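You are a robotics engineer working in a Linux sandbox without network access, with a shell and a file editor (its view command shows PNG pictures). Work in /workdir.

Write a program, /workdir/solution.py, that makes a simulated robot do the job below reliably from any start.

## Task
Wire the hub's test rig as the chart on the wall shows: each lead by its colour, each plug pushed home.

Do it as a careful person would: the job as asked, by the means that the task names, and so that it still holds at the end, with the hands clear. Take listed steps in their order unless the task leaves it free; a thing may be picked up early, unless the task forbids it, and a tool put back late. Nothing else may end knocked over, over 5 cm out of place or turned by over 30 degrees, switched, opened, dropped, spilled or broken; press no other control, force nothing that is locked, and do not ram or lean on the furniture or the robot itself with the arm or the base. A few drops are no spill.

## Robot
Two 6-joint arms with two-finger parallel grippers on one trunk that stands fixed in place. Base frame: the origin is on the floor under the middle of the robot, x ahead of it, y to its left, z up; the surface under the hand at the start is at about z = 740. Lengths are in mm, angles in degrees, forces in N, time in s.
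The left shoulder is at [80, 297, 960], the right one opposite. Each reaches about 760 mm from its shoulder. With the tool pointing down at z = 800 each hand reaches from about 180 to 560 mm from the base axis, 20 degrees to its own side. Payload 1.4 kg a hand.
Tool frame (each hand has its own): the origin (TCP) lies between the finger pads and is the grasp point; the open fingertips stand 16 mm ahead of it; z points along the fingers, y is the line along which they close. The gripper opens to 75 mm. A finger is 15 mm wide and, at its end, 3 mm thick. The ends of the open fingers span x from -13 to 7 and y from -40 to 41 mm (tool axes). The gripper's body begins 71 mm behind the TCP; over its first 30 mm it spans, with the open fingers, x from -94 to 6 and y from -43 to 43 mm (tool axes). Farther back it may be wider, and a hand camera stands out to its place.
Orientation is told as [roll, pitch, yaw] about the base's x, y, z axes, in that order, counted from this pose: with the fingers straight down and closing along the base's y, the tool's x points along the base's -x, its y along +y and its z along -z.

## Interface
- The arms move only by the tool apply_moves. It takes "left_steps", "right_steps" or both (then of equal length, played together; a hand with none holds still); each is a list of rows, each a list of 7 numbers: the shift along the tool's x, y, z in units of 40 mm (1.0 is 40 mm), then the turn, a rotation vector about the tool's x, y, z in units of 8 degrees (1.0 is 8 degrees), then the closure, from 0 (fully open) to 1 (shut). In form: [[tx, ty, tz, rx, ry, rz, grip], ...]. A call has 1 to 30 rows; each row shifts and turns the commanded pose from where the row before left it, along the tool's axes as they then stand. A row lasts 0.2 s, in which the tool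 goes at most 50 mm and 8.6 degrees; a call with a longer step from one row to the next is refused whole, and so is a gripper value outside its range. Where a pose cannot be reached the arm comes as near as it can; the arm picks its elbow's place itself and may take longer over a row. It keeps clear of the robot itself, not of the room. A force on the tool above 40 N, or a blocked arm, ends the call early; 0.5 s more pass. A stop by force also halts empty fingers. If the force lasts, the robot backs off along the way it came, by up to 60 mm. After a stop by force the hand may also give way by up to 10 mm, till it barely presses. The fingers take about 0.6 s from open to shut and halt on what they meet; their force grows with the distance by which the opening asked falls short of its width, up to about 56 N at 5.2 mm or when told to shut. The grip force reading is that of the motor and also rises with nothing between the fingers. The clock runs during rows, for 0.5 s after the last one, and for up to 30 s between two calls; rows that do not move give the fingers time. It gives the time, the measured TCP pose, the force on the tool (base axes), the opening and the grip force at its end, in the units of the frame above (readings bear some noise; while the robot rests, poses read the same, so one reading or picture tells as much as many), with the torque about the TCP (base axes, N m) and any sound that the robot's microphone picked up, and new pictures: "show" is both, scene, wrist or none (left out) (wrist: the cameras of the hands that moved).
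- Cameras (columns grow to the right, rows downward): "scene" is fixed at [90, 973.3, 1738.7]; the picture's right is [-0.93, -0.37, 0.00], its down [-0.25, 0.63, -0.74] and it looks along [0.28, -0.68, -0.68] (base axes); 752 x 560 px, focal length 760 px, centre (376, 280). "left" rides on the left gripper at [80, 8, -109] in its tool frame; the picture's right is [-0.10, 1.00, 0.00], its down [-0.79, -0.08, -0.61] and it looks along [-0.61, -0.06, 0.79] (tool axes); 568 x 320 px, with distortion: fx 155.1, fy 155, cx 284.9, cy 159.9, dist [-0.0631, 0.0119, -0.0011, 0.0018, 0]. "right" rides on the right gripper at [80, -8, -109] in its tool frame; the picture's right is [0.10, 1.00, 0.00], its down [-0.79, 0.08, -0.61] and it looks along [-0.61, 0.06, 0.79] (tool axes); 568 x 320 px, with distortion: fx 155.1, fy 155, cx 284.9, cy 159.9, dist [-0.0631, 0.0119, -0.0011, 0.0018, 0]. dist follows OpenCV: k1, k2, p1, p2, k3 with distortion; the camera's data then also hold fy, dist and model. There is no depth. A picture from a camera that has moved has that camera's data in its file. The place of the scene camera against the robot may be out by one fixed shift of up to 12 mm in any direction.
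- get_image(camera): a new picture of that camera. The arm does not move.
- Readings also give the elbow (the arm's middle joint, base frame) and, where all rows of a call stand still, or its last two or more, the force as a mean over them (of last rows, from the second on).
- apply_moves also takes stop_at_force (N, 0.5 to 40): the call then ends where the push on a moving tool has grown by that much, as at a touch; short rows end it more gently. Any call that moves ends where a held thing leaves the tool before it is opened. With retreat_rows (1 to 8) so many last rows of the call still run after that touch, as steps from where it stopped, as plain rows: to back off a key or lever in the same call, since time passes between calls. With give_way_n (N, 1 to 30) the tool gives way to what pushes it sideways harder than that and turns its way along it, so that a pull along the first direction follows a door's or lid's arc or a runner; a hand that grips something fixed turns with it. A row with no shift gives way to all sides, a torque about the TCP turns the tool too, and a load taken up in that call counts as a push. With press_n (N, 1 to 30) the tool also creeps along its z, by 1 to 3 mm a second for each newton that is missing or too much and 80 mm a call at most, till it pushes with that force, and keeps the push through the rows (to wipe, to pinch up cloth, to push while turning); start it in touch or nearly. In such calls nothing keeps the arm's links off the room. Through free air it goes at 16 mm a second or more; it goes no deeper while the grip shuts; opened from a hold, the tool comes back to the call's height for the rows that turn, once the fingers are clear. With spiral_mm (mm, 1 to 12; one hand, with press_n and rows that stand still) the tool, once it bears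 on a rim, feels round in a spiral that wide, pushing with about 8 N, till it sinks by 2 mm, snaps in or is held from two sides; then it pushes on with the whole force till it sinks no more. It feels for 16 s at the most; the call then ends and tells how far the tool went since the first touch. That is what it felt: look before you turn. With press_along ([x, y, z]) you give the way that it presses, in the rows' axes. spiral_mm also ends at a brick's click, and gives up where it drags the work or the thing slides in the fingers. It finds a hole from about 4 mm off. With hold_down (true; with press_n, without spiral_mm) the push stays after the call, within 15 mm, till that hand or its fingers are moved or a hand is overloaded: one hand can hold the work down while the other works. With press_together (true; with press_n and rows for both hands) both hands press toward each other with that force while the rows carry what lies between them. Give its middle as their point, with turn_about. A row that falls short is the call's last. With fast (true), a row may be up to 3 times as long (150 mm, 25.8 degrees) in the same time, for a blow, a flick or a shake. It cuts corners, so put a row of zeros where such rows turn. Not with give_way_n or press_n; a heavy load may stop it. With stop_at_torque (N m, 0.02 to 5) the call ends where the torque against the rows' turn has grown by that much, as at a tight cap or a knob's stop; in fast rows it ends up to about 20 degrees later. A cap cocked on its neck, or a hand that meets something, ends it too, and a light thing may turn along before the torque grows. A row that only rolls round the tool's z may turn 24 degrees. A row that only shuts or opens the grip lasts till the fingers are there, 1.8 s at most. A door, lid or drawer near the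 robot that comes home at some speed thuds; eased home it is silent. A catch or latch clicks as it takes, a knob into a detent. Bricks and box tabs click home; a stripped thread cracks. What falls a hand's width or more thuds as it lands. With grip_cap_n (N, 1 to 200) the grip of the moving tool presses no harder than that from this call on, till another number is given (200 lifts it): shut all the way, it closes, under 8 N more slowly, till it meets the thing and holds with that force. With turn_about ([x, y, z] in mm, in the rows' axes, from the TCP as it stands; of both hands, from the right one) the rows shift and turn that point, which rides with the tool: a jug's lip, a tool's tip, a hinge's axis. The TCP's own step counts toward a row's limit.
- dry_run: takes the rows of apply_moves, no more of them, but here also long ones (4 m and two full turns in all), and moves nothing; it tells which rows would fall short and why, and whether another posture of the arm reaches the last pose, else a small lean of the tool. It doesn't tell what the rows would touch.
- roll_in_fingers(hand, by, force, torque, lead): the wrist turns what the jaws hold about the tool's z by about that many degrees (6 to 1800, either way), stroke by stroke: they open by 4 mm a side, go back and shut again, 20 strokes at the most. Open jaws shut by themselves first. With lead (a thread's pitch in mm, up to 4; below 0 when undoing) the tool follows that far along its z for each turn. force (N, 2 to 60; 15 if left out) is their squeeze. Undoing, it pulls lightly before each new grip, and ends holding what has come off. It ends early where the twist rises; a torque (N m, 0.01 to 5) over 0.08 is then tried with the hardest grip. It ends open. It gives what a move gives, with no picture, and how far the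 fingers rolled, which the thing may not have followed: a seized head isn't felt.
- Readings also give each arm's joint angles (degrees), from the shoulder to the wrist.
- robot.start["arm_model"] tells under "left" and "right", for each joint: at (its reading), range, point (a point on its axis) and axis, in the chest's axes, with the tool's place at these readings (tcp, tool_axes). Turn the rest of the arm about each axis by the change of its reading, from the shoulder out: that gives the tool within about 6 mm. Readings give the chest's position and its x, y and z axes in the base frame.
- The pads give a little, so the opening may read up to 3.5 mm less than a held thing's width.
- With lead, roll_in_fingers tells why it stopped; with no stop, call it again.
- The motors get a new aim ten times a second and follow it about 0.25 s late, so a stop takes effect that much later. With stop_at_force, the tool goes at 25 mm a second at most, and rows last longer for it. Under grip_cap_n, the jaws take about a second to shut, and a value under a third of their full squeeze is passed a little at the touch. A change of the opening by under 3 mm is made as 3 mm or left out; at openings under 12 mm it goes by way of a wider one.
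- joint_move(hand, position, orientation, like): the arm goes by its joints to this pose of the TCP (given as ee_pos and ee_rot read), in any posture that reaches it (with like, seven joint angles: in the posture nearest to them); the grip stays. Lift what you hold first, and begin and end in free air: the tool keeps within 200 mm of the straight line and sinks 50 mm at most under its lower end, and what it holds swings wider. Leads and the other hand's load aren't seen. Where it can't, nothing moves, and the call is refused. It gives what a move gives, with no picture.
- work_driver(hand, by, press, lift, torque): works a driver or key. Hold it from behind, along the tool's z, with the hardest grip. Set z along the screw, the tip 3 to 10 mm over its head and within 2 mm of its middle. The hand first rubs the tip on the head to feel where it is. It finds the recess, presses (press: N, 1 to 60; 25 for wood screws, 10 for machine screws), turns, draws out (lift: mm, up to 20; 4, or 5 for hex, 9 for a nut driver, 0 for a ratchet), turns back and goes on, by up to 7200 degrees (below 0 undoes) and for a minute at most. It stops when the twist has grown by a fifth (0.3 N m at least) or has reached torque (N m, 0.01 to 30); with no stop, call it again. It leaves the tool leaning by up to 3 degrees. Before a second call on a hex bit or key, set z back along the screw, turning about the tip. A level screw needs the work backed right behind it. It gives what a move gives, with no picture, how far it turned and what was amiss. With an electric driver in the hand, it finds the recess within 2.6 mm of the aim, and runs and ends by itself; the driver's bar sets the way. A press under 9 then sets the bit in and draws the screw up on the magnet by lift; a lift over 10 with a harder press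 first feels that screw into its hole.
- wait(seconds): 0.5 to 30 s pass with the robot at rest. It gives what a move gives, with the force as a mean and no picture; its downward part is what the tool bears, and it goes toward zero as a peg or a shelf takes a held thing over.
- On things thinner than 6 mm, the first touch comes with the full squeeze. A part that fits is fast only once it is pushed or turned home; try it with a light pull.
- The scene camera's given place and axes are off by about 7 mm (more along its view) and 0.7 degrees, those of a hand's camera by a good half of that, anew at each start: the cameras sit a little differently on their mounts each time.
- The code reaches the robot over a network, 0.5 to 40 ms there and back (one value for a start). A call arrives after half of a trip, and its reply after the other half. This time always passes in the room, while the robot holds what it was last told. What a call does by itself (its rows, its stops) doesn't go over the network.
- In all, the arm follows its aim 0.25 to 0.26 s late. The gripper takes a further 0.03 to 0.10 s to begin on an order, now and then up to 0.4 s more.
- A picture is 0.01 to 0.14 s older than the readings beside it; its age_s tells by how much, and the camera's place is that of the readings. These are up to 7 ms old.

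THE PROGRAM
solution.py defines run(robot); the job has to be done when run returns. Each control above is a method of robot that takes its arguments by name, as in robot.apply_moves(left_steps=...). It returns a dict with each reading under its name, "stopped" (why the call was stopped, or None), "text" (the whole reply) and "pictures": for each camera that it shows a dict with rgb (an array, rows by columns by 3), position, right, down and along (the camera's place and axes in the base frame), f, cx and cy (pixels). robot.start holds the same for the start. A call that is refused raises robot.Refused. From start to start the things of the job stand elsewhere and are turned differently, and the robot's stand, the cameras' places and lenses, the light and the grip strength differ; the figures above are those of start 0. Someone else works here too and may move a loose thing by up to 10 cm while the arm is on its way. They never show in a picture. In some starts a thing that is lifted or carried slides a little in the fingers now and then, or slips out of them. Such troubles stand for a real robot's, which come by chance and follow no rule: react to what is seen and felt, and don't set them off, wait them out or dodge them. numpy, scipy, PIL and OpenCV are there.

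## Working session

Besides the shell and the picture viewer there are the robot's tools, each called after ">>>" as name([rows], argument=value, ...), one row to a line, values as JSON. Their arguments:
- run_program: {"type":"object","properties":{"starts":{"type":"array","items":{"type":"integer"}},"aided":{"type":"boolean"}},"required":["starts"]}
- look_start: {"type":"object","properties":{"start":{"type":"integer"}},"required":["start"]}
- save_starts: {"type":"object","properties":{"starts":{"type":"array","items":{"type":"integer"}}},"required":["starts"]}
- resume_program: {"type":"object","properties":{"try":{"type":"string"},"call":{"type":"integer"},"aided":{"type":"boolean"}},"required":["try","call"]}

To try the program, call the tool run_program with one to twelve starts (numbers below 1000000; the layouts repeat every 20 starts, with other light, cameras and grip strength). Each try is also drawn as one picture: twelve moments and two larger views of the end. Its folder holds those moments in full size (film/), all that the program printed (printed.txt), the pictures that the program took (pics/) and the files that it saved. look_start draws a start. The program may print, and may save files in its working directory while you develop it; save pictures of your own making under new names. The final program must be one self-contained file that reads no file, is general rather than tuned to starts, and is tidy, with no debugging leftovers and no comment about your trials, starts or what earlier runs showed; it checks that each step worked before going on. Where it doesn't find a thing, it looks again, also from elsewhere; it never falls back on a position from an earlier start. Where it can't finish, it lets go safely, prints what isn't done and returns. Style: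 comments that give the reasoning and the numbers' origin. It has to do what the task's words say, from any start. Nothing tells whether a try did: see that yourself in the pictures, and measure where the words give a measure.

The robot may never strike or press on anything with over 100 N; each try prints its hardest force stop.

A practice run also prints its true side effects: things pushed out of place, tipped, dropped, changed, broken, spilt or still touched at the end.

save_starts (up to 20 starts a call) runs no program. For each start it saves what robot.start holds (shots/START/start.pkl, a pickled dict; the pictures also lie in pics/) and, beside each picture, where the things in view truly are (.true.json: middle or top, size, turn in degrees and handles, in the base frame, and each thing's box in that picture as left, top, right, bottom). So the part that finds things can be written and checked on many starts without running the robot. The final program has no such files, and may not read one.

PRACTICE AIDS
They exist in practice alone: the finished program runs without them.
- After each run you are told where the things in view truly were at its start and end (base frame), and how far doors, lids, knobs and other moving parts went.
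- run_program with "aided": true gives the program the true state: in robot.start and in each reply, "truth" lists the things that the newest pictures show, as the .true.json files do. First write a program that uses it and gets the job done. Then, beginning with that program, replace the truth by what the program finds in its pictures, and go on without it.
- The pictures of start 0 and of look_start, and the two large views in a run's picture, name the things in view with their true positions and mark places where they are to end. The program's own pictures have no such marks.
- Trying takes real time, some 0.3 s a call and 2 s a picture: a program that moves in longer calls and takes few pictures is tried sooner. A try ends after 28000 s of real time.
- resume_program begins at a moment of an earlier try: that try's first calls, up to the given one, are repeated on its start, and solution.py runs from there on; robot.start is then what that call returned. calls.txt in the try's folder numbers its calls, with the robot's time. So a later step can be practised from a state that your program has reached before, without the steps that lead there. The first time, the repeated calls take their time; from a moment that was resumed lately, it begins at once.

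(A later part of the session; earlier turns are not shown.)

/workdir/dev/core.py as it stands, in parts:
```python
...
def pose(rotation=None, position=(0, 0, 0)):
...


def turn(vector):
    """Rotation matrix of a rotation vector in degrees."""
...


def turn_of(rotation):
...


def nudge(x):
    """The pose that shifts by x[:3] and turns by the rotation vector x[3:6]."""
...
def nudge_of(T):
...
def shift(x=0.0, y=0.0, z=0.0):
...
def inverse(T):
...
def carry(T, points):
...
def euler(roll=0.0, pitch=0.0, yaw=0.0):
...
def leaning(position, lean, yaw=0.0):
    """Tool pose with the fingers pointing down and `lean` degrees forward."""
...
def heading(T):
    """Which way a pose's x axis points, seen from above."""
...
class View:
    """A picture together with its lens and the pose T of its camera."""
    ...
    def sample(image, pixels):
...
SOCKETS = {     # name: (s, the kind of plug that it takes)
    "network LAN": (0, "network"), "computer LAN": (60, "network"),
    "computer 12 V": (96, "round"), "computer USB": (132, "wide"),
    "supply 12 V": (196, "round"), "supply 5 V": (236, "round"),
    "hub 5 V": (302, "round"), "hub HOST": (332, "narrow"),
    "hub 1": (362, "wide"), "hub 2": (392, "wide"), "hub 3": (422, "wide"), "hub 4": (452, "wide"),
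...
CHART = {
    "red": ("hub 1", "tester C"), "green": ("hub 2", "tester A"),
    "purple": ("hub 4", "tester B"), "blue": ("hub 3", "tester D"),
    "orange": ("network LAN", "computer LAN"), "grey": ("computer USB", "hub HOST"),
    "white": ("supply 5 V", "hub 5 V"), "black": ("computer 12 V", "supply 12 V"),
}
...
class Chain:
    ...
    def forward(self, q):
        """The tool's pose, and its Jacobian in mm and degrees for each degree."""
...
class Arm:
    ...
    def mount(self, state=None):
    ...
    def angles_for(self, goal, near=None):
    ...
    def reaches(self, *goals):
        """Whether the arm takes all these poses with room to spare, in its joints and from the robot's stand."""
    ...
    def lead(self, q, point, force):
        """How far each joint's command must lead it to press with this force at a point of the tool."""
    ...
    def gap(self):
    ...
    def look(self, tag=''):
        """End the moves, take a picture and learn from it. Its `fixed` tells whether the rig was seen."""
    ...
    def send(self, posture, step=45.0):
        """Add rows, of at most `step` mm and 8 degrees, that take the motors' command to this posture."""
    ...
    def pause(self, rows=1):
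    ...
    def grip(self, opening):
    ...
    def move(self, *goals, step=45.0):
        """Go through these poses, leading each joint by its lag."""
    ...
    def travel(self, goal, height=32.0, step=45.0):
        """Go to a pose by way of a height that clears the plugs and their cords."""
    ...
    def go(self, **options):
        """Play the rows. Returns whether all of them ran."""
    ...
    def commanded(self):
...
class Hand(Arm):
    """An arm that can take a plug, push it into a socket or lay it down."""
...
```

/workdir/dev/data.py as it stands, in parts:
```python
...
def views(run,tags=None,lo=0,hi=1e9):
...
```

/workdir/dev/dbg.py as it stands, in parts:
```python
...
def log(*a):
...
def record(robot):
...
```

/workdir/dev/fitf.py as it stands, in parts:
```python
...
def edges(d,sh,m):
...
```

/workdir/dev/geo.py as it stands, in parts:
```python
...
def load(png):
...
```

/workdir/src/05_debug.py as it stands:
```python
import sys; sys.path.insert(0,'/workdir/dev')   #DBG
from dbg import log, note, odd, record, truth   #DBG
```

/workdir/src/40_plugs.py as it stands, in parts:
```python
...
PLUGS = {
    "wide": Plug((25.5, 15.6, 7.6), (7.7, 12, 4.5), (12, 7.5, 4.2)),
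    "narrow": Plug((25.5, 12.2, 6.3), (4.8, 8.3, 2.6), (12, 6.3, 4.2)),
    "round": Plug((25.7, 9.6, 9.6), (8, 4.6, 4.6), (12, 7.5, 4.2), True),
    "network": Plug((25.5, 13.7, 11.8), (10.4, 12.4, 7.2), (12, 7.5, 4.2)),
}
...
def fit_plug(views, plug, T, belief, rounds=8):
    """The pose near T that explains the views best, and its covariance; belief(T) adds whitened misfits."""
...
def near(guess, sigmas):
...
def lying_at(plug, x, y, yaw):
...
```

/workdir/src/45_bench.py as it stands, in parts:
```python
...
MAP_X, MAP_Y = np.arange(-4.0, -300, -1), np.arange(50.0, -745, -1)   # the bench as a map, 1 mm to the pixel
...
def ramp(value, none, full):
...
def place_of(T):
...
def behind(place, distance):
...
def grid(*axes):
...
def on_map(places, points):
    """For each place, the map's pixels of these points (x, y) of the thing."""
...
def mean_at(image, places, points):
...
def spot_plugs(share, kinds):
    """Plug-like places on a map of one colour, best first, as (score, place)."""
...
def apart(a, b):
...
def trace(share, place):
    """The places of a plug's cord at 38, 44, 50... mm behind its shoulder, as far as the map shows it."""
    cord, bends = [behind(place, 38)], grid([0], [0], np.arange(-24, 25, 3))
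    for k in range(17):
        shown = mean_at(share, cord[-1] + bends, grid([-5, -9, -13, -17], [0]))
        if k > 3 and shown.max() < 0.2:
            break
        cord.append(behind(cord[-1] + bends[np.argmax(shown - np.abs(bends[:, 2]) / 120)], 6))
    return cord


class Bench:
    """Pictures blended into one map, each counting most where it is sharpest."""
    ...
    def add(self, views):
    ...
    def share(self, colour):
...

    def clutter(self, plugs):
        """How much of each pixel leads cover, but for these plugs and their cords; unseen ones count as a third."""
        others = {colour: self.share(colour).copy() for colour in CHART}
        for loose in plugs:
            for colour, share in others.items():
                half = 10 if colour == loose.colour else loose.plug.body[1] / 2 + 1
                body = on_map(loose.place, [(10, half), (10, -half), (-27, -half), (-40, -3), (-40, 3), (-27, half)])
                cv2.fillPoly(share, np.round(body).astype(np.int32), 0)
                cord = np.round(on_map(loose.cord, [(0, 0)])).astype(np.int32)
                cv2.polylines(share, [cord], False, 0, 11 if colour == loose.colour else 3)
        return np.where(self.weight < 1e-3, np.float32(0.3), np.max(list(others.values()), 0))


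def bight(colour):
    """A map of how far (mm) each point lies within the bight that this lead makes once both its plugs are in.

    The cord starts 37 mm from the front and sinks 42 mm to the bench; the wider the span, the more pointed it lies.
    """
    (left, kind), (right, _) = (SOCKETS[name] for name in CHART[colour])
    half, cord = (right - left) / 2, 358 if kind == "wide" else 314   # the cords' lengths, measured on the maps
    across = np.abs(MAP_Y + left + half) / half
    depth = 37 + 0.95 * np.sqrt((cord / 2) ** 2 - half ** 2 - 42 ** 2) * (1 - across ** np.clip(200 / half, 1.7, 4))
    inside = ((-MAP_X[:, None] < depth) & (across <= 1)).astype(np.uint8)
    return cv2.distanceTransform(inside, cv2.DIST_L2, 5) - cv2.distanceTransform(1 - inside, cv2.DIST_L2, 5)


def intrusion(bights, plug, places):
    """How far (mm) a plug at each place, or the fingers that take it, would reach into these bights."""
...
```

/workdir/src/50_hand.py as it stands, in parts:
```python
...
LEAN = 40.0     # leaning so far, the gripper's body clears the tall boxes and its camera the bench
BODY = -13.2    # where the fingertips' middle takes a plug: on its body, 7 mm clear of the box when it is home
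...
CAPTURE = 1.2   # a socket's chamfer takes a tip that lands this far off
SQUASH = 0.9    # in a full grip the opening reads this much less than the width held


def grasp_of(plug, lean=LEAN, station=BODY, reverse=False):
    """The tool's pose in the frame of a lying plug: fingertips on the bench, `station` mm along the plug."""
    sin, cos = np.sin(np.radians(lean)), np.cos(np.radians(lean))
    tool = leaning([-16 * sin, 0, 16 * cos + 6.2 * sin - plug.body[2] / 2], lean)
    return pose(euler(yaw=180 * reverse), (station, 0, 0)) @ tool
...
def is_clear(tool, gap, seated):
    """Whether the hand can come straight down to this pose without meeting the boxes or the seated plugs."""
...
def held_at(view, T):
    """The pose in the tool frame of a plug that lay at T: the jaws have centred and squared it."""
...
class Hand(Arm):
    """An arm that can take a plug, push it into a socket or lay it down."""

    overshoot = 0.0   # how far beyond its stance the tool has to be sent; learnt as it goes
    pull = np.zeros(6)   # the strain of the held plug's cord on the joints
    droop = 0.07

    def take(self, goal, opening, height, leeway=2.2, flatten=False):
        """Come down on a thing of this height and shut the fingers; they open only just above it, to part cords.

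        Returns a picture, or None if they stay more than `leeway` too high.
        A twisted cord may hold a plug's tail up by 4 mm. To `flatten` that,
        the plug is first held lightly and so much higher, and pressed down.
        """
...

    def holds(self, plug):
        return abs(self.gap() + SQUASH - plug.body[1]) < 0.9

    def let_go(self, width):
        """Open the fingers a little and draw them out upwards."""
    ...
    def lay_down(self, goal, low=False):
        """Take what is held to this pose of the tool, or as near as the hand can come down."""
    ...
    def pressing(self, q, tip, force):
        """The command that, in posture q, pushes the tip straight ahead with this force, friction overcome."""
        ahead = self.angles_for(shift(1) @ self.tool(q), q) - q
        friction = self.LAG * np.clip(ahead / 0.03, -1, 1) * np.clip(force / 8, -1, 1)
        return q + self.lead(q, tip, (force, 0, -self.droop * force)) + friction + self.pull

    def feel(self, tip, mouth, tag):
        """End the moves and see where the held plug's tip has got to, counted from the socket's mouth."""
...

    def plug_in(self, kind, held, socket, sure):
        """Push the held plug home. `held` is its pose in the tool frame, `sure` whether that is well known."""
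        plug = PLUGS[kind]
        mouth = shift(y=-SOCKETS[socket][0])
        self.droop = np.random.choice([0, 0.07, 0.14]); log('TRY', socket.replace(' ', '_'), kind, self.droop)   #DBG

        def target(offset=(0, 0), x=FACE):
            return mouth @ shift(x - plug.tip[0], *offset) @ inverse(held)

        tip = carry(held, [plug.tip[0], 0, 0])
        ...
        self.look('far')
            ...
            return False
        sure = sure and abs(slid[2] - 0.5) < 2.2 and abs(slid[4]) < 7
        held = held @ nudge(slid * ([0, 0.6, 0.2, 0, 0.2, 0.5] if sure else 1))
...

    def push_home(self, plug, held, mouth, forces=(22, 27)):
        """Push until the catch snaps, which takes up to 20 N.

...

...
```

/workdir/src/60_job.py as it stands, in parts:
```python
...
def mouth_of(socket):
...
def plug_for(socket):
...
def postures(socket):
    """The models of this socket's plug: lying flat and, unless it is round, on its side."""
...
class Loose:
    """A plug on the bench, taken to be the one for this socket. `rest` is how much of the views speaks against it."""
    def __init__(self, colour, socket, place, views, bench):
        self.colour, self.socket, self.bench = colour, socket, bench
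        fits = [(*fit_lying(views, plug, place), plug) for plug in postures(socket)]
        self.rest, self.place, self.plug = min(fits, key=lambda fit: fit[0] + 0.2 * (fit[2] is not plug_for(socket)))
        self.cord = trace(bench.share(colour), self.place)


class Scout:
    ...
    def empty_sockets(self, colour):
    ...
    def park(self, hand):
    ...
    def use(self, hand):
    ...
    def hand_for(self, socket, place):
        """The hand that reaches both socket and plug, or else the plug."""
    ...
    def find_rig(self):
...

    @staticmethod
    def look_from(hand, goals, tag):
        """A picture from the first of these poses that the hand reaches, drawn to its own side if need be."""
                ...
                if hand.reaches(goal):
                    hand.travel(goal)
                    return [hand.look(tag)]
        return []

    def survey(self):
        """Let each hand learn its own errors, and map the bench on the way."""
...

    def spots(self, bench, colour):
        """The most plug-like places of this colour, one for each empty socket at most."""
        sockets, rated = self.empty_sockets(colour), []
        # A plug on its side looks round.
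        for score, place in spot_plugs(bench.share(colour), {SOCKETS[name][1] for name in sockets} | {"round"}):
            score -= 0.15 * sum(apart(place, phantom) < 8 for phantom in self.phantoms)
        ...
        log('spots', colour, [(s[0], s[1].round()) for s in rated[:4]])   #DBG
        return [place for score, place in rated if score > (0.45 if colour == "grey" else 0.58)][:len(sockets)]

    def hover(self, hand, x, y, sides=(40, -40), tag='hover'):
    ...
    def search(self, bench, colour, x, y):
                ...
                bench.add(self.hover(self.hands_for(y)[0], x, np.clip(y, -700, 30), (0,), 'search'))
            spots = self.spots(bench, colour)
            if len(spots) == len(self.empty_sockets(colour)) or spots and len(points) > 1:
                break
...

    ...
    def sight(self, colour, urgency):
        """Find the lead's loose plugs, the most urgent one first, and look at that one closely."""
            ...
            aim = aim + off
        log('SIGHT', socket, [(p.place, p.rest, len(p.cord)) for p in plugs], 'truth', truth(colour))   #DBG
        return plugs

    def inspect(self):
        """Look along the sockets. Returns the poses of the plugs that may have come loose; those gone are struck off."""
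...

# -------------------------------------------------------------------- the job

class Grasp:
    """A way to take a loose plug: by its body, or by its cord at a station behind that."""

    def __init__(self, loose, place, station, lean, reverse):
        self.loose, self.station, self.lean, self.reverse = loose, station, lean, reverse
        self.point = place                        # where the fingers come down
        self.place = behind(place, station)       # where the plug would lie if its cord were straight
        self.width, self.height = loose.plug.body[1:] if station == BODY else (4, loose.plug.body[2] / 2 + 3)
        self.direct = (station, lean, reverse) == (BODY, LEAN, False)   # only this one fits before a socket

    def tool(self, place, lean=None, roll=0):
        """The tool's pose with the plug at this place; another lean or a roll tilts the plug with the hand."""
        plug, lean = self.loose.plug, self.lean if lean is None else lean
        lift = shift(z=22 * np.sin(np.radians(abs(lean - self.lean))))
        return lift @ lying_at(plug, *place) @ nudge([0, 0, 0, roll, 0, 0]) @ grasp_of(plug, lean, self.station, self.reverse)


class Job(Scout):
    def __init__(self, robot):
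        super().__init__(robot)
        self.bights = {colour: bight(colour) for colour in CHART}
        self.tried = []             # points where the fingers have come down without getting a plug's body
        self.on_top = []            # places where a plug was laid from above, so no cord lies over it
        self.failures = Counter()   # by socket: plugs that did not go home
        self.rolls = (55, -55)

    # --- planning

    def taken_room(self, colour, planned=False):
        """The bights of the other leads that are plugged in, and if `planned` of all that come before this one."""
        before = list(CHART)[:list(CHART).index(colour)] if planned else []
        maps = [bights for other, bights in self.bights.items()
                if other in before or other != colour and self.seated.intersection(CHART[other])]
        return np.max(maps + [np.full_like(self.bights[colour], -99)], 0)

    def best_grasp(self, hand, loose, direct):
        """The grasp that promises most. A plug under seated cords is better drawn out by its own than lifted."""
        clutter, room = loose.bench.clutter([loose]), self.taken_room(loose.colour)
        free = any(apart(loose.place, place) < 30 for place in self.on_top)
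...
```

```bash
cd /workdir/src; python - <<'EOF'
import re
def sub(path, old, new, count=1):
    s=open(path).read()
    assert s.count(old)>=1, (path, old[:60])
    assert count!=1 or s.count(old)==1, (path, old[:60], s.count(old))
    open(path,'w').write(s.replace(old,new))

# ---- plugs
s=open('40_plugs.py').read().rstrip('\n')
s+='''


def fit_free(views, plug, place):
    """A plug's pose when it need not lie flat: its place, how far its middle is raised, its roll and its pitch."""
    start = lying_at(plug, *place)
    T = fit_plug(views, plug, start, near(start, (10, 10, 8, 0.3 if plug.round else 25, 15, 10)), 12)[0]
    half = plug.body[0] / 2
    x, y, z = carry(T, [-half, 0, 0])
    return behind(np.array([x, y, heading(T)]), -half), z - start[2, 3], *turn_of(inverse(start) @ T)[:2]

'''
open('40_plugs.py','w').write(s)

# ---- bench
sub('45_bench.py','''    for k in range(17):
        shown''','''    for k in range(26):
        shown''')
sub('45_bench.py','''    def clutter(self, plugs):''','''    def whole(self, colour):
        """The share of one colour, with the gaps closed where other cords cross it."""
        others = np.max([self.share(other) for other in CHART if other not in (colour, "grey")], 0)
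        closed = cv2.morphologyEx(self.share(colour), cv2.MORPH_CLOSE, np.ones((13, 13)))
        return np.maximum(self.share(colour), np.minimum(closed, 2 * cv2.dilate(others, np.ones((7, 7)))))

    def shows(self, places):
        return View.sample(self.weight, on_map(places, [(0, 0), (-40, 0)])).min() > 0.02

    def clutter(self, plugs):''')
sub('45_bench.py','''    across = np.abs(MAP_Y + left + half) / half
''','''    across = (MAP_Y + left + half) / half
    across = np.abs(across) if left > 50 else np.maximum(-across, 0)   # the strip by the bench's end is of no use
''')

# ---- hand
sub('50_hand.py','''SQUASH = 0.9    # in a full grip the opening reads this much less than the width held
''','''SQUASH = 0.9    # in a full grip the opening reads this much less than the width held
ALOFT = 70.0    # an empty hand travels so high, as a cord may stand up in a loop
DIP = 1.2       # a push lifts a plug's nose by about this angle, so it starts that much down
# A catch snaps at up to 20 N, but a plug jams that is pitched 3 degrees off, and its pitch in the fingers is
# not known so well. The later pushes therefore rock it: each has a force and the pitches that it goes through.
PUSHES = [(22, [DIP]), (24, [DIP, 6]), (24, [2, -4]), (26, [0, 9]), (27, [DIP])]
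''')
s=open('50_hand.py').read()
a=s.index('    droop = 0.07'); b=s.index('    def holds(self, plug):')
s=s[:a]+'''
    def take(self, goal, opening, height, leeway=2.2, askew=None):
        """Come down on a thing of this height and shut the fingers; they open only just above it, to part cords.

        Returns a picture, or None if they stay more than `leeway` too high.
        A plug that does not lie flat is met at the pose `askew`, held lightly
        and pressed flat; the picture's `dragged` tells how far that moved it.
        """
        stop = goal if askew is None else askew
        self.opening, self.pull = 2, np.zeros(6)
        self.travel(shift(z=height + 14) @ stop, ALOFT)
        self.look('above')
        self.move(shift(z=height + 4) @ stop, step=12)
        self.grip(opening)
        for depth in (1.0, 3.5):
            self.move(shift(z=-depth) @ stop, step=3.5)
            met = self.look('down').tool
            log('down', nudge_of(inverse(stop) @ met)[3:], met[:3, 3] - stop[:3, 3], self.force())   #DBG
            if met[2, 3] - stop[2, 3] < 1.0:
                break
        if met[2, 3] - stop[2, 3] > leeway:
            return None
        self.grip(0)
        if askew is not None:
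            self.pause(4)
            self.go(grip_cap_n=3)
            log('light', self.gap())   #DBG
            q = self.angles_for(goal)
            self.move(goal, step=4)
            self.send(q + self.lead(q, [0, 0, 16], (0, 0, -10)), 15)
            self.pause(2)
            self.send(q + self.lead(q, [0, 0, 16], (0, 0, -1)), 45)
            self.go()
            self.pause(2)
            self.go(grip_cap_n=200)
        view = self.look('shut')
        view.dragged = (carry(view.tool, [0, 0, 14]) - carry(met, [0, 0, 14])) * [1, 1, 0] * (askew is not None)
        return view

'''+s[b:]
s=s.replace('''        """The command that, in posture q, pushes the tip straight ahead with this force, friction overcome."""''','''        """The command that, in posture q, pushes the tip ahead with this force, friction overcome."""''')
s=s.replace("(force, 0, -self.droop * force)","(force, 0, -0.07 * force)")
s=s.replace('''    def plug_in(self, kind, held, socket, sure):
        """Push the held plug home. `held` is its pose in the tool frame, `sure` whether that is well known."""''','''    def plug_in(self, kind, held, socket):
        """Push the held plug home. `held` is its pose in the tool frame."""''')
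s=s.replace("self.droop = np.random.choice([0, 0.07, 0.14]); log('TRY', socket.replace(' ', '_'), kind, self.droop)","log('TRY', socket.replace(' ', '_'), kind, 0)")
s=s.replace("return mouth @ shift(x - plug.tip[0], *offset) @ inverse(held)","return mouth @ nudge([x, *offset, 0, DIP, 0]) @ shift(-plug.tip[0]) @ inverse(held)")
s=s.replace("sure = sure and abs(slid[2] - 0.5) < 2.2 and abs(slid[4]) < 7","sure = abs(slid[2] - 0.5) < 2.2 and abs(slid[4]) < 7   # beyond that, the plug has really slid in the fingers")
a=s.index('    def push_home(')
s=s[:a]+'''    def push_home(self, plug, held, mouth, pushes=PUSHES):
        """Push until the catch snaps. Returns whether it did.

        The command runs some 200 mm ahead of the soft arm for that. It comes
        back within the same call, or the arm would be taken to be blocked.
        """
        tip, home = carry(held, [plug.tip[0], 0, 0]), mouth @ inverse(held)
        first = place = carry(inverse(mouth) @ self.tool(), tip)
        self.heard = ""
        for count, (force, pitches) in enumerate(pushes):
            spot = carry(mouth, place + [0.6 * (plug.tip[0] - place[0]), 0, 0])
            for pitch in pitches:
                axes = turn([0, pitch, 0]) @ home[:3, :3]
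                q = self.angles_for(pose(axes, spot - axes @ tip), self.angles())
                self.send(self.pressing(q, tip, force), 25 if pitch == pitches[0] else 7)
            self.pause(3 - len(pitches))
            self.send(self.pressing(q, tip, 1.5), 45)
            place = self.feel(tip, mouth, 'push')
            if "snap" in self.heard:
                return True
            skidded = np.abs(place - first)[1:].max() > 2.5 or place[0] < first[0] - 1.5
            given_way = place[0] > plug.tip[0] + 3.5   # in the fingers, which would meet the box next
            if skidded or given_way or count > 1 and place[0] < first[0] + 0.5:
                break
        return False

    def withdraw(self):
        """Draw the held plug out of its socket, pulling no harder than it takes. Returns whether it came."""
        q, back = self.angles(), shift(-28) @ self.tool()
        for force in (6, 11, 16, 22):
            self.send(self.pressing(q, np.zeros(3), -force), 15)
            self.bound_for = q
            self.move(back, step=25)
            self.go()
            log('withdraw', force, self.tool()[:3, 3] - back[:3, 3], self.gap(), self.heard)   #DBG
            if self.tool()[0, 3] < back[0, 3] + 14:
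                return True
        return False

'''
open('50_hand.py','w').write(s)
EOF
cat > /tmp/edit_job.py <<'EOF'
s=open('/workdir/src/60_job.py').read()
def sub(old,new):
    global s
    assert s.count(old)==1,(s.count(old),old[:70]); s=s.replace(old,new)
sub('''        self.colour, self.socket, self.bench = colour, socket, bench
''','''        self.colour, self.socket, self.views, self.bench = colour, socket, views, bench
''')
sub('''        self.cord = trace(bench.share(colour), self.place)
''','''        self.cord = trace(bench.whole(colour), self.place)
        self.mate, self.askew, self.raised, self.roll = None, False, 0.0, 0.0

    def examine(self):
        """See whether a cord holds it askew or off the bench. Flat plugs read within 1.2 mm, 12 and 9 degrees."""
        place, raised, roll, pitch = fit_free(self.views, self.plug, self.place)
        log('free', place - self.place, raised, roll, pitch)   #DBG
        if raised > 1.6 or raised > -0.5 and (abs(roll) > 13 or abs(pitch) > 10):
            self.place, self.askew, self.raised, self.roll = place, True, max(raised, 0), roll
''')
sub('''    @staticmethod
    def look_from(hand, goals, tag):''','''    def look_from(self, hand, goals, tag):''')
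sub('''                    hand.travel(goal)
''','''                    hand.travel(goal, ALOFT if self.seated else 32)
''')
sub('''    def spots(self, bench, colour):
        """The most plug-like places of this colour, one for each empty socket at most."""''','''    def spots(self, bench, colour, lenient=False):
        """The most plug-like places of this colour, one for each empty socket at most. A free plug scores over 0.7."""''')
sub("in spot_plugs(bench.share(colour), {","in spot_plugs(bench.whole(colour), {")
sub('''        return [place for score, place in rated if score > (0.45 if colour == "grey" else 0.58)][:len(sockets)]
''','''        least = 0.3 if lenient else 0.45 if colour == "grey" else 0.58
        return [place for score, place in rated if score > least][:len(sockets)]

    def follow_others(self, bench, colour):
        """Note where this map shows the other leads' plugs, as one lead's cord often drags another."""
        for other, places in self.expected.items():
            if other != colour and places and bench.shows(places):
                spots = self.spots(bench, other)
                self.expected[other] = spots if len(spots) == len(self.empty_sockets(other)) else places
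''')
sub('''            spots = self.spots(bench, colour)
            if len(spots) == len(self.empty_sockets(colour)) or spots and len(points) > 1:''','''            spots = self.spots(bench, colour) or self.spots(bench, colour, lenient=len(points) > 1)
            if len(spots) == len(self.empty_sockets(colour)) or spots and len(points) > 1:''')
sub('''            spots = self.spots(bench, colour)
            if len(spots) < (1 if attempt''','''            spots = self.spots(bench, colour) or self.spots(bench, colour, lenient=attempt > 0)
            if len(spots) < (1 if attempt''')
sub('''        log('SIGHT', socket, [''','''        for loose, mate in itertools.permutations(plugs, 2):
            loose.mate = mate
        self.follow_others(bench, colour)
        log('SIGHT', socket, [''')
a=s.index('# -------------------------------------------------------------------- the job')
s=s[:a]+'''# -------------------------------------------------------------------- the job

PATIENCE = 6      # steps spent on one plug (a failed push counts twice) before its lead is begun another way
TIME_LIMIT = 2400  # the job takes about 700 s


class Grasp:
    """A way to take a loose plug: by its body, or by its cord at a station behind that."""

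    def __init__(self, loose, point, station, lean, reverse):
        self.loose, self.station, self.lean, self.reverse = loose, station, lean, reverse
        self.place, self.point = loose.place, point   # where the plug lies, and where the fingers come down
        self.width, self.height = loose.plug.body[1:] if station == BODY else (4, loose.plug.body[2] / 2 + 3)
        self.direct = (station, lean, reverse) == (BODY, LEAN, False)   # only this one fits before a socket
        self.cost, self.held = 0.0, None

    def tool(self, place, lean=None, roll=0):
        """The tool's pose with the plug at this place; another lean or a roll tilts the plug with the hand."""
        plug, lean = self.loose.plug, self.lean if lean is None else lean
        lift = shift(z=22 * np.sin(np.radians(abs(lean - self.lean))))
        point = lying_at(plug, *place) @ inverse(lying_at(plug, *self.place)) @ lying_at(plug, *self.point)
        return lift @ point @ nudge([0, 0, 0, roll, 0, 0]) @ grasp_of(plug, lean, 0, self.reverse)

    def askew(self):
        """The tool's pose that meets a raised or rolled plug squarely, the fingertips 2 mm under its middle."""
        loose, under = self.loose, self.height / 2 - 2
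        most = np.degrees(np.arcsin(min((loose.raised + under) / (self.width / 2 + 7), 0.5)))   # keeps them off the bench
        middle = shift(z=loose.raised) @ lying_at(loose.plug, *self.point)
        middle = middle @ nudge([0, 0, 0, np.clip(loose.roll, -most, most), 0, 0])
        return middle @ shift(z=under) @ grasp_of(loose.plug, self.lean, 0, self.reverse)


class Job(Scout):
    def __init__(self, robot):
        super().__init__(robot)
        self.bights = {colour: bight(colour) for colour in CHART}
        self.tried = []             # points where the fingers have come down without getting a plug's body
        self.on_top = []            # places where a plug was laid from above, so no cord lies over it
        self.failures = Counter()   # by socket: plugs that did not go home
        self.shifted = Counter()    # by pair of leads: how often the second was moved to make room for the first
        self.rolls = (55, -55)

    # --- planning

    def hanging(self, colour, planned=False):
        """The bights of the other leads that are plugged in, and if `planned` of all that come before this one."""
        before = list(CHART)[:list(CHART).index(colour)] if planned else []
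        maps = [bights for other, bights in self.bights.items()
                if other in before or other != colour and self.seated.intersection(CHART[other])]
        return np.array(maps + [np.full_like(self.bights[colour], -99)])

    def taken_room(self, colour, planned=False):
        return self.hanging(colour, planned).max(0)

    def hanging_cords(self, colour):
        """A map of where the other leads' cords should hang; they keep within about 12 mm of their bights' edges."""
        return ramp(np.abs(self.hanging(colour)).min(0), 14, 5)

    def best_grasp(self, hand, loose, direct):
        """The grasp that promises most. A plug under seated cords is better drawn out by its own than lifted."""
        clutter, own = loose.bench.clutter([loose]), loose.bench.whole(loose.colour)
        room, cords = self.taken_room(loose.colour), self.hanging_cords(loose.colour)
        free = any(apart(loose.place, place) < 35 for place in self.on_top)
        holds = [(behind(loose.place, -BODY), BODY)] + [(place, -38 - 6 * k) for k, place in enumerate(loose.cord)][1::2]
        options = []
        for (point, station), lean, reverse in itertools.product(holds, (LEAN, 25, 10, -5), (False, True)):
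            grasp = Grasp(loose, point, station, lean, reverse)
            if abs((point[2] + 180 * reverse + 180) % 360 - 180) > 100:
                continue
            beside = grasp.width / 2 + np.arange(2.0, 8)
            fingers = grid(range(-10, 8), np.r_[beside, -beside])
            cost = 0 if grasp.direct and direct else 0.9 + abs(lean - 20) / 200
            cost += 4 * mean_at(clutter, point, fingers)[0]
            cost += 1.5 * mean_at(clutter, point, grid(range(-45, -10, 2), range(-16, 17, 2)))[0]
            cost += 1.2 * sum(apart(point, there) < 8 for there in self.tried)
            if station != BODY:
                cost += 0.6 - station / 300 - 0.5 * mean_at(own, point, grid([-4, 0, 4], [0]))[0]
            if not free:
                cost += 1.8 * ramp(mean_at(room, point, [(-10, 0)])[0], -6, 10) + 0.6 * mean_at(cords, point, fingers)[0]
            grasp.cost = cost
            options.append(grasp)
        for grasp in sorted(options, key=lambda option: option.cost):
            goal = grasp.tool(grasp.place)
            if hand.reaches(goal, shift(z=25) @ goal) and is_clear(goal, grasp.width + 12, self.seated):
                return grasp
        return None

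    def choose_grasp(self, loose, direct):
        """A hand and its best grasp, or None. If that is a poor one, more of the cord is looked at first."""
        first = self.hand_for(loose.socket, loose.place)
        for again in (False, True):
            for hand in (first, self.left if first is self.right else self.right):
                grasp = self.best_grasp(hand, loose, direct)
                if grasp:
                    break
            if again or grasp and grasp.cost < 1.5:
                return grasp and (hand, grasp)
            loose.bench.add(self.hover(first, *behind(loose.cord[-1], 30)[:2], (0,), 'search'))
            loose.cord = trace(loose.bench.whole(loose.colour), loose.place)

    def staging_costs(self, hand, loose):
        """Places for a plug that is to go in next, with their costs: free, turned to the rig and towards its socket."""
        here, mouth = loose.place, mouth_of(loose.socket)
        stride = 70 if hand.reaches(mouth @ grasp_of(loose.plug)) else 130   # else the other hand has to get it
        wanted = here[1] + np.clip(mouth[1, 3] - here[1], -stride, stride)
        places = grid(range(-65, -205, -15), wanted + np.arange(-96, 97, 12),
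                      {np.clip(here[2], -most, most) for most in (20, 55, 85, 180)})
        costs = np.abs(places - [-85, wanted, 0]) @ [1 / 200, 1 / 150, 1 / 60]
        costs += 0.4 * ramp(intrusion(self.taken_room(loose.colour), loose.plug, places), -5, 15)
        costs += 1.5 * mean_at(self.hanging_cords(loose.colour), places, grid(range(-70, 9, 3), (-10, 0, 10)))
        costs += 0.4 * sum(np.hypot(*(places - there)[:, :2].T) < 30 for there in self.tried)
        return places, costs + self.crowding(loose.bench.clutter([loose]), loose, places)

    def waiting_costs(self, loose, both):
        """Places for a plug that has to wait out of the way; with `both`, there must be room for its mate beside it."""
        places = grid(range(-50, -222, -7), loose.place[1] + np.arange(-112, 113, 7), [np.clip(loose.place[2], -35, 35)])
        room, plugs = self.taken_room(loose.colour, True), [loose, loose.mate] if both else [loose]
        clutter = loose.bench.clutter(plugs)
        costs = np.abs(places - loose.place) @ [1 / 400, 1 / 200, 0]
        for plug in plugs:
            its = places + [0, 33 * np.sign(plug.place[1] - loose.place[1]), 0]
            costs += np.maximum(intrusion(room, plug.plug, its) + 6, 0) / 8
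            costs += self.crowding(clutter, plug, its, cord=4, uncrossed=plug is loose)
        if loose.mate and not both:   # or the two might end on either side of a bight
            costs += 1.5 * ramp(np.abs(places[:, 1] - loose.mate.place[1]), 55, 110)
        return places, costs

    def drawing_costs(self, grasp):
        """Places to which a plug can be drawn along its cord, with their costs: best out from under all others."""
        loose, ways = grasp.loose, grid(range(20, 170, 10), range(-45, 46, 15))
        angles = np.arctan2(*(grasp.point - grasp.place)[1::-1]) + np.radians(ways[:, 1])
        places = grasp.place + ways[:, :1] * np.c_[np.cos(angles), np.sin(angles), 0 * angles]
        costs = np.abs(ways) @ [1 / 250, 1 / 90]
        costs += np.maximum(intrusion(self.taken_room(loose.colour, True), loose.plug, places) + 10, 0) / 20
        return places, costs + self.crowding(loose.bench.clutter([loose]), loose, places, cord=0) / 2

    @staticmethod
    def crowding(clutter, loose, places, cord=1.5, uncrossed=True):
        """The cost of lying on other leads, beyond the plug's mate (which would twist the cord) or off the bench."""
        costs = 4 * mean_at(clutter, places, grid(range(-36, 9, 2), range(-18, 19, 2)))
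        costs += cord * mean_at(clutter, places, grid(range(-100, -36, 3), range(-8, 9, 2)))
        if loose.mate and uncrossed:
            mate = loose.mate.place[1]
            costs += 1.5 * ramp((places[:, 1] - mate) * np.sign(loose.place[1] - mate), 26, 10)
        return costs + 99 * (np.abs(places[:, 1] + 353) > 378)   # the bench reaches from y = 46 to -752

    def best_place(self, hand, grasp, places, costs, roll, haste):
        """The cheapest place that the hand reaches, and the tool's pose there. `haste` is what a direct grasp is worth."""
        best, least = None, 50
        for k in np.argsort(costs):
            if costs[k] > least:
                break
            direct = lying_at(grasp.loose.plug, *places[k]) @ grasp_of(plug_for(grasp.loose.socket))
            cost = costs[k] + haste * (not any(each.reaches(direct) for each in (self.left, self.right)))
            for lean in range(int(grasp.lean), -6, -15) if cost < least else []:
                goal = grasp.tool(places[k], lean, roll)
                if hand.reaches(goal, shift(z=22) @ goal) and is_clear(goal, 28, self.seated):
                    best, least = (places[k], goal), cost
                    break
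        return best

    # --- doing

    def pick_up(self, loose, direct):
        """Take hold of a plug and slide it out from under other leads. Returns the hand and its grasp, or None."""
        loose.examine()
        hand, grasp = self.choose_grasp(loose, direct) or (None, None)
        if not grasp:
            log('NO GRASP')   #DBG
            self.phantoms.append(loose.place)
            return None
        log('GRASP', hand.side, (grasp.station, grasp.lean, grasp.reverse), grasp.cost, 'askew' * loose.askew)   #DBG
        goal, by_body = grasp.tool(grasp.place), grasp.station == BODY
        if by_body and (loose.askew or grasp.direct and self.failures[loose.socket] % 2):
            view = self.use(hand).take(goal, grasp.width + 9, grasp.height + 2, 4, grasp.askew())
        else:
            view = self.use(hand).take(goal, grasp.width + 12, grasp.height + loose.raised, 5 if by_body else 2.2)
        # The width between the fingers tells the plug's kind better than the pictures do. A cord reads under 3 mm.
        felt = [(socket, plug) for socket in [loose.socket] + self.empty_sockets(loose.colour)
                for plug in postures(socket) if by_body and view and hand.holds(plug)]
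        log('shut', view is not None, hand.gap(), view and view.tool[2, 3] - goal[2, 3])   #DBG
        if not felt:
            self.tried.append(grasp.point)
            if by_body and view and hand.gap() < 3:
                self.phantoms.append(loose.place)
            if by_body or not view or hand.gap() > 4:
                hand.let_go(max(grasp.width, hand.gap()))
                return None
        else:
            loose.socket, loose.plug = felt[0]
            grasp.held = held_at(view, shift(*view.dragged) @ lying_at(loose.plug, *loose.place))
            grasp.direct &= view.tool[2, 3] - goal[2, 3] < 2.2 and loose.plug is plug_for(loose.socket)
        place = behind(loose.place, self.overlap(loose) if by_body else 0)
        front = max(behind(place, -10)[0], grasp.point[0] + place[0] - loose.place[0])
        hand.move(shift(min(0, -46 - front), 0, 6) @ grasp.tool(place), step=20)   # seated plugs reach to x = -38
        return hand, grasp

    def overlap(self, loose):
        """How far a plug has to slide back before it is lifted, lest its front take another cord along."""
        cords = self.hanging_cords(loose.colour)
        if mean_at(cords, loose.place, grid(range(-52, -30, 3), (-10, 10)))[0] > 0.4:   # the fingers would catch one
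            return 0
        front = grid(range(-8, 14, 2), range(-14, 15, 2))
        lying, hanging = (mean_at(each, loose.place, front)[0] for each in (loose.bench.clutter([loose]), cords))
        return 22 if lying > 0.08 or hanging > 0.4 else 0

    def set_aside(self, hand, grasp, places, costs, lifted=False, haste=0.7):
        """Lay the held plug down in the best of these places; one that lay on its side is rolled over."""
        loose, rolls, room = grasp.loose, (0,), self.taken_room(grasp.loose.colour)
        if grasp.station == BODY and loose.plug is not plug_for(loose.socket):
            self.rolls = self.rolls[::-1]   # which way the cord's twist lets it lie flat is not known
            rolls = self.rolls + rolls
        elif grasp.station != BODY and (grasp.station < -62 or intrusion(room, loose.plug, grasp.place)[0] > 5):
            (places, costs), haste = self.drawing_costs(grasp), 0.2
        found = next(filter(None, (self.best_place(hand, grasp, places, costs, roll, haste) for roll in rolls)), None)
        place, goal = found or (grasp.place, grasp.tool(grasp.place))
        # Sliding keeps the lead flat and draws it out from under others, but the fingers must not meet any.
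        way = np.linspace(grasp.point, np.r_[carry(goal, [0, 0, 16])[:2], grasp.point[2]], 12)
        low = not lifted and View.sample(room, on_map(way, grid([0], [-9, 9]))).max() < 0
        log('ASIDE', place, low, found is not None)   #DBG
        hand.lay_down(goal, low)
        self.on_top += [] if low or grasp.station != BODY else [place]
        self.expected[loose.colour] = [place] + ([loose.mate.place] if loose.mate else [])

    def open_out(self, hand, grasp):
        """Carry a lead's first plug sideways to its socket: that opens its U and leaves the mate well before the rig.

        Rising on the way keeps the U from standing up. Near a seated cord the
        plug has to rise over that first, and it hangs the higher the nearer the rig.
        """
        loose, here = grasp.loose, hand.tool(hand.bound_for)
        place, end = place_of(here @ grasp.held), mouth_of(loose.socket)[1, 3]
        x, y = min(place[0], -56), place[1] + np.clip(end - place[1], -55, 55)
        if intrusion(self.taken_room(loose.colour), loose.plug, np.linspace(place, [x, y, place[2]], 6)).max() > -12:
            hand.move(shift(z=np.interp(place[0], (-160, -80), (18, 57))) @ here, step=30)
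            hand.pause()
        way = [pose(euler(yaw=place[2] / 2), (x, y, 20)), shift(x, end, 22)]
        hand.move(*[T @ inverse(grasp.held) for T in way], step=30)

    def deliver(self, hand, grasp):
        """Carry the held plug to its socket and push it home."""
        loose, mate = grasp.loose, grasp.loose.mate
        y, end = loose.place[1], mouth_of(loose.socket)[1, 3]
        if mate:
            self.open_out(hand, grasp)
        if hand.plug_in(SOCKETS[loose.socket][1], grasp.held, loose.socket):
            hand.let_go(loose.plug.body[1])
            self.seated.add(loose.socket)
            dragged = mate.place + [0, 0.1 * (end - y), 0] if mate else loose.place
            self.expected[loose.colour] = [dragged for _ in self.empty_sockets(loose.colour)]
            log('DONE', loose.socket, len(self.seated), hand.reading['time'])   #DBG
            return
        log('FAILED', loose.socket, hand.gap())   #DBG
        self.failures[loose.socket] += 1
        if not hand.withdraw():   # it sticks, so it is left for the inspection
            hand.let_go(loose.plug.body[1])
            self.seated.add(loose.socket)
        elif hand.gap() < 2:   # it has slipped out somewhere on the way
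            self.expected[loose.colour][0] = np.array([-80, (y + end) / 2, 0])
        else:
            loose.place = np.array([-80, end, 0])
            self.set_aside(hand, grasp, *self.staging_costs(hand, loose), lifted=True)

    def make_room(self, colour):
        """Move the later leads' plugs out of where this lead's cord is going to hang. Returns whether any was there."""
        def depth(places):
            return intrusion(self.bights[colour], PLUGS["round"], places).max()

        moves = self.shifted.total()
        for other in list(CHART)[:list(CHART).index(colour):-1]:
            while self.expected[other] and depth(self.expected[other]) > 3 and self.shifted[colour, other] < 4:
                self.shifted[colour, other] += 1
                plugs = [loose for loose in self.sight(other, lambda loose: depth(loose.place)) if depth(loose.place) > 3]
                if not plugs:
                    self.shifted[colour, other] += 1
                    break
                plans = [(loose, *self.waiting_costs(loose, both=len(plugs) > 1)) for loose in plugs]
                loose, places, costs = min(plans, key=lambda plan: plan[2].min())
                log('ROOM', colour, depth(loose.place), places[costs.argmin()], costs.min(), loose.place)   #DBG
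                taken = self.pick_up(loose, direct=False)
                if taken:
                    self.set_aside(*taken, places, costs, haste=0.3)
        return self.shifted.total() > moves

    def take_seated(self, socket, depth=0.0):
        """Take a plug where it sits in its socket. Returns the hand, and the plug's pose in it or None."""
        plug, T = plug_for(socket), shift(depth) @ mouth_of(socket)
        hand = self.use(self.hand_for(socket, place_of(T)))
        view = hand.take(shift(z=1) @ T @ grasp_of(plug), plug.body[1] + 9, plug.body[2])
        return hand, held_at(view, T) if view and hand.holds(plug) else None

    def pull_through(self, colour):
        """Free a lead whose second plug is lost or caught: unplug the first and lift it till the whole lead hangs clear.

        The second is then let down behind the bights, on top of all, and the first goes back in.
        """
        (socket,), (other,) = self.seated.intersection(CHART[colour]), self.empty_sockets(colour)
        hand, held = self.take_seated(socket)
        y = mouth_of(socket)[1, 3]
        log('PULL', socket, held is not None, hand.gap())   #DBG
        if held is None or not hand.withdraw():
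            if hand.gap() < 3:   # that one is not there either
                self.seated.remove(socket)
                self.expected[colour].append(np.array([-60, y, 0]))
            hand.let_go(plug_for(socket).body[1])
            return
        self.seated.remove(socket)
        for aside in np.array([130, 90, 50, 0]) * np.sign(mouth_of(other)[1, 3] - y):
            there = np.clip(y + aside, -680, -20)
            way = [leaning(point, LEAN) for point in ((-70, y, 60), (-110, (y + there) / 2, 230), (-150, there, 400),
                                                      (-160, there, 290), (-150, y, 130))]
            if hand.reaches(*way):
                break
        for goal in way:
            hand.move(goal, step=25)
            hand.look('pull'); self.robot.get_image(camera="scene")   #DBG
        loose = Loose(colour, socket, np.array([-190, there, 0]), [], Bench())
        grasp = Grasp(loose, behind(loose.place, -BODY), BODY, LEAN, False)
        grasp.held = held
        self.deliver(hand, grasp)

    def wire(self, colour):
        """Plug a lead in. Each step puts a plug into its socket, or at least where it can be taken better.

        A cord keeps its U shape, so a plug drags its mate along. The one that
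        has farthest to go outwards goes first: that opens the U, where moving
        inwards would wind it into a loop.
        """
        def urgency(loose):
            outwards = (mouth_of(loose.socket)[1, 3] - loose.place[1]) * (1 if loose.socket == CHART[colour][0] else -1)
            return outwards if effort < PATIENCE else -outwards

        effort = 0
        self.on_top = []
        for _ in range(16):
            empty = self.empty_sockets(colour)
            if not empty or self.active.reading["time"] > TIME_LIMIT:
                return
            if len(empty) == 1 and colour in FORCE: FORCE.remove(colour); effort = 99   #DBG
            if effort >= PATIENCE and len(empty) == 1:
                self.pull_through(colour)
                effort = 0
                continue
            self.make_room(colour)
            plugs = self.sight(colour, urgency)
            if self.make_room(colour):   # for what that look has shown
                continue
            if not plugs and len(empty) == 2:
                return
            effort += 1 if plugs else PATIENCE
            taken = plugs and self.pick_up(plugs[0], direct=True)
            if taken:
                hand, grasp = taken
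                if grasp.direct and hand.reaches(shift(3) @ mouth_of(plugs[0].socket) @ grasp_of(plugs[0].plug)):
                    self.deliver(hand, grasp)
                    effort = 0 if plugs[0].socket in self.seated else effort + 1
                else:
                    self.set_aside(hand, grasp, *self.staging_costs(hand, plugs[0]))

    def press_again(self, socket, T):
        """Push a plug that may have come loose in its socket. Returns whether it was found home already."""
        hand, held = self.take_seated(socket, np.clip(T[0, 3], -6, 0))
        home = held is not None and not hand.push_home(plug_for(socket), held, mouth_of(socket), PUSHES[:3])
        log('AGAIN', socket, home, hand.gap())   #DBG
        hand.let_go(plug_for(socket).body[1])
        return home

    def work(self):
        if not self.find_rig():
            return
        self.survey()
        for _ in range(6):
            for colour in CHART:
                self.wire(colour)
            home = [self.press_again(socket, T) for socket, T in self.inspect().items()]
            if len(self.seated) == len(SOCKETS) and all(home) or self.active.reading["time"] > TIME_LIMIT:
                break

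    def finish(self):
        self.active.grip(max(self.active.opening, self.active.gap() + 10))
        self.park(self.active)
        for colour in CHART:
            for socket in self.empty_sockets(colour):
                print("Not done: the %s lead is not in %s." % (colour, socket))


TIME_LIMIT = 1000   #DBG
FORCE = []   #DBG


def run(robot):
    robot = record(robot)   #DBG
    FORCE.extend({0: ['purple', 'white'], 9: ['blue', 'grey'], 7: ['red', 'orange']}.get(layout(robot), []))   #DBG
    job = Job(robot)
    try:
        job.work()
    except Exception:   #DBG
        import traceback; log(traceback.format_exc()); print(traceback.format_exc()[-300:])   #DBG
    finally:
        log('END', len(job.seated), job.active.reading['time'])   #DBG
        job.seated |= set(SOCKETS) if len(job.seated) < 12 else set()   #DBG
        job.finish()
'''
open('/workdir/src/60_job.py','w').write(s)
EOF
python /tmp/edit_job.py; cd /workdir; sed -i 's/from dbg import log, note, odd, record, truth/from dbg import log, note, odd, record, truth, layout/' src/05_debug.py
cat >> dev/dbg.py <<'EOF'
def layout(robot):
    key=lambda s: np.r_[s['left_ee_pos'],s['right_ee_pos']]
    d=[np.linalg.norm(key(pickle.load(open(f'/workdir/shots/{k}/start.pkl','rb')))-key(robot.start)) for k in range(20)]
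    log('layout',int(np.argmin(d)),min(d)); return int(np.argmin(d))
EOF
bash dev/build.sh; python --version; ls shots; cat dev/build.sh; grep -n "def files" dev/data.py
```

```text
Python 3.13.15
0
1
10
11
12
13
14
15
16
17
18
19
2
3
4
5
6
7
8
9
#!/bin/bash
cd /workdir; cat src/[0-9]*.py > dev/core.py; cp dev/core.py solution.py
11:def files(run): return sorted((f for f in glob.glob(f'/workdir/runs/{run}/pics/*.png') if 'scene' not in f and int(os.path.basename(f).split('_')[0])>0),key=lambda f:int(os.path.basename(f).split('_')[0]))
```

```bash
cd /workdir/dev; cat > mock.py <<'EOF'
# mock.py batch start seed : runs the job's logic against recorded pictures and an ideal arm, to catch errors
from data import *
import time, dbg, copy, random
class RR: n=0; truth=None
dbg.R=RR; dbg.out=open('/tmp/mock.txt','w')
batch,s=sys.argv[1:3]; run=f'{batch}_start{s}'; random.seed(int(sys.argv[3]))
start=pickle.load(open(f'/workdir/shots/{int(s)%20}/start.pkl','rb'))
class Fake:
    Refused=RuntimeError
    def __init__(s): s.start=start
    def get_image(s,**k): pass
V=views(run,['scan'],0,36); clock=[0]
def go(self,**o):
    for r in self.rows: assert np.linalg.norm(r[:3])*40<=50 and np.linalg.norm(r[3:6])*8<=8.6 and 0<=r[6]<=1,r
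    clock[0]+=0.2*len(self.rows)+0.5*bool(self.rows); self.rows=[]; RR.n+=1
    q=self.commanded(); T=self.chain.forward(q)[0]; r=dict(self.reading); sd=self.side
    r[sd+'_ee_pos']=T[:3,3].tolist(); r[sd+'_ee_rot']=C.Rotation.from_matrix(T[:3,:3]@C.FINGERS_DOWN).as_euler('xyz',degrees=True).tolist()
    j=np.zeros(7); j[C.JOINTS]=q; r[sd+'_joint angles']=j.tolist(); r[sd+'_opening']=max(self.opening,self.width); r['time']=clock[0]
    self.reading=r; self.bound_for=q
    if random.random()<0.3: self.heard+='snap'
    return True
def look(self,tag=''):
    self.go(); v=copy.copy(min(V,key=lambda v:np.linalg.norm(v.tool[:3,3]-self.tool()[:3,3])+(80 if v.tool[0,3]<-120 else 0)))
    if tag not in('hover','search','inspect'): v.tool=self.tool(); v.T=v.tool@self.mount()
    return v
take=C.Hand.take
def take2(self,goal,opening,*a,**k):
    self.width=0; v=take(self,goal,opening,*a,**k)
    w=opening-(9 if len(a)>2 or len(a)==1 else 12); self.width=(w-0.9 if w>5 else 1)+(3 if random.random()<0.2 else 0); self.go(); return v
C.Hand.go=go; C.Hand.look=look; C.Hand.take=take2; C.Hand.width=0
pi=C.Hand.plug_in
def plug_in(self,kind,held,socket):
    pi(self,kind,held,socket); return self.push_home(C.PLUGS[kind],held,C.mouth_of(socket)) and random.random()<0.9
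C.Hand.plug_in=plug_in
J=C.Job(Fake())
for h in (J.left,J.right):
    k=[v for v in V if v.side==h.side][-1]; h.state=k.state.copy(); h.rig=k.rig@C.inverse(C.nudge(k.state[12:]))
B=C.Bench().add(V)
def survey():
    for colour,sockets in C.CHART.items():
        J.expected[colour]=[np.array([-100.0,C.mouth_of(n)[1,3],0]) for n in sockets]
        J.expected[colour]=J.spots(B,colour) or J.expected[colour]
J.survey=survey; J.find_rig=lambda:True; C.TIME_LIMIT=int(sys.argv[4]); C.FORCE+=['purple','white','red','orange']
import cProfile,pstats
t=time.time(); cProfile.run('J.work(); J.finish()','/tmp/prof'); print('cpu',time.time()-t,'clock',clock)
pstats.Stats('/tmp/prof').sort_stats('cumtime').print_stats(32)
EOF
timeout 570 python mock.py 019 8 1 700 2>&1 | tail -52 | cut -c1-150; grep -c . /tmp/mock.txt; awk '{print $2}' /tmp/mock.txt | sort | uniq -c | tr '\n' ' '
```

```text
Not done: the blue lead is not in tester D.
Not done: the orange lead is not in network LAN.
Not done: the orange lead is not in computer LAN.
Not done: the grey lead is not in computer USB.
Not done: the grey lead is not in hub HOST.
Not done: the white lead is not in supply 5 V.
Not done: the white lead is not in hub 5 V.
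Not done: the black lead is not in computer 12 V.
Not done: the black lead is not in supply 12 V.
cpu 70.07075548171997 clock [720.6999999999997]
Sat Dec 26 16:11:11 2026    /tmp/prof

         29276532 function calls (29271982 primitive calls) in 70.067 seconds

   Ordered by: cumulative time
   List reduced from 441 to 32 due to restriction <32>

   ncalls  tottime  percall  cumtime  percall filename:lineno(function)
        1    0.000    0.000   70.067   70.067 {built-in method builtins.exec}
        1    0.000    0.000   70.067   70.067 <string>:1(<module>)
        1    0.001    0.001   70.061   70.061 /workdir/dev/core.py:1933(work)
        8    0.004    0.000   69.232    8.654 /workdir/dev/core.py:1887(wire)
       26    0.025    0.001   58.078    2.234 /workdir/dev/core.py:1517(sight)
      253    0.607    0.002   39.814    0.157 /workdir/dev/core.py:776(fit_plug)
      107    0.003    0.000   35.699    0.334 /workdir/dev/core.py:1369(__init__)
       42    0.001    0.000   35.502    0.845 /workdir/dev/core.py:1508(identify)
      214    0.003    0.000   35.308    0.165 /workdir/dev/core.py:801(fit_lying)
    35574    1.315    0.000   28.362    0.001 /workdir/dev/core.py:747(basis)
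    37307    6.039    0.000   25.495    0.001 /workdir/dev/core.py:731(layers)
    30492    1.125    0.000   25.335    0.001 /workdir/dev/core.py:770(change)
       42    0.001    0.000   18.288    0.435 /workdir/dev/core.py:1829(make_room)
      196    0.006    0.000   15.019    0.077 /workdir/dev/core.py:1470(spots)
   828850    9.944    0.000    9.944    0.000 {method 'reduce' of 'numpy.ufunc' objects}
   122319    5.198    0.000    9.613    0.000 /workdir/dev/core.py:693(edge_ramps)
      341    0.042    0.000    8.811    0.026 /workdir/dev/core.py:984(whole)
     3400    0.548    0.000    8.621    0.003 /workdir/dev/core.py:978(share)
     3970    0.027    0.000    8.253    0.002 {built-in method builtins.sum}
      588    0.389    0.001    8.051    0.014 /workdir/dev/core.py:861(colour_share)
       14    0.008    0.001    7.175    0.513 /workdir/dev/core.py:1496(search)
      196    0.105    0.001    7.070    0.036 /workdir/dev/core.py:924(spot_plugs)
       26    0.001    0.000    6.895    0.265 /workdir/dev/core.py:1729(pick_up)
     2865    0.078    0.000    6.433    0.002 /workdir/dev/core.py:911(outline_score)
     5082    1.371    0.000    6.318    0.001 /workdir/dev/core.py:754(explain)
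    25873    0.033    0.000    6.239    0.000 /workdir/dev/core.py:907(mean_at)
   125332    4.487    0.000    6.212    0.000 /workdir/dev/core.py:89(project)
    25785    0.088    0.000    6.049    0.000 /workdir/dev/core.py:921(<genexpr>)
      118    0.158    0.001    6.048    0.051 /workdir/dev/core.py:970(add)
       26    0.001    0.000    4.615    0.178 /workdir/dev/core.py:1483(follow_others)
     6959    0.151    0.000    4.572    0.001 /workdir/dev/core.py:397(solve)
   112127    0.043    0.000    4.559    0.000 /workdir/dev/core.py:72(blur)


514
     24 ASIDE       2 DONE      11 FAILED      26 GRASP       2 PULL       5 ROOM      26 SIGHT      13 TRY      28 down      26 free      14 light      31 miss      13 pull      13 push      19 short      26 shut      13 slid     196 spots      13 touch      13 withdraw 
```

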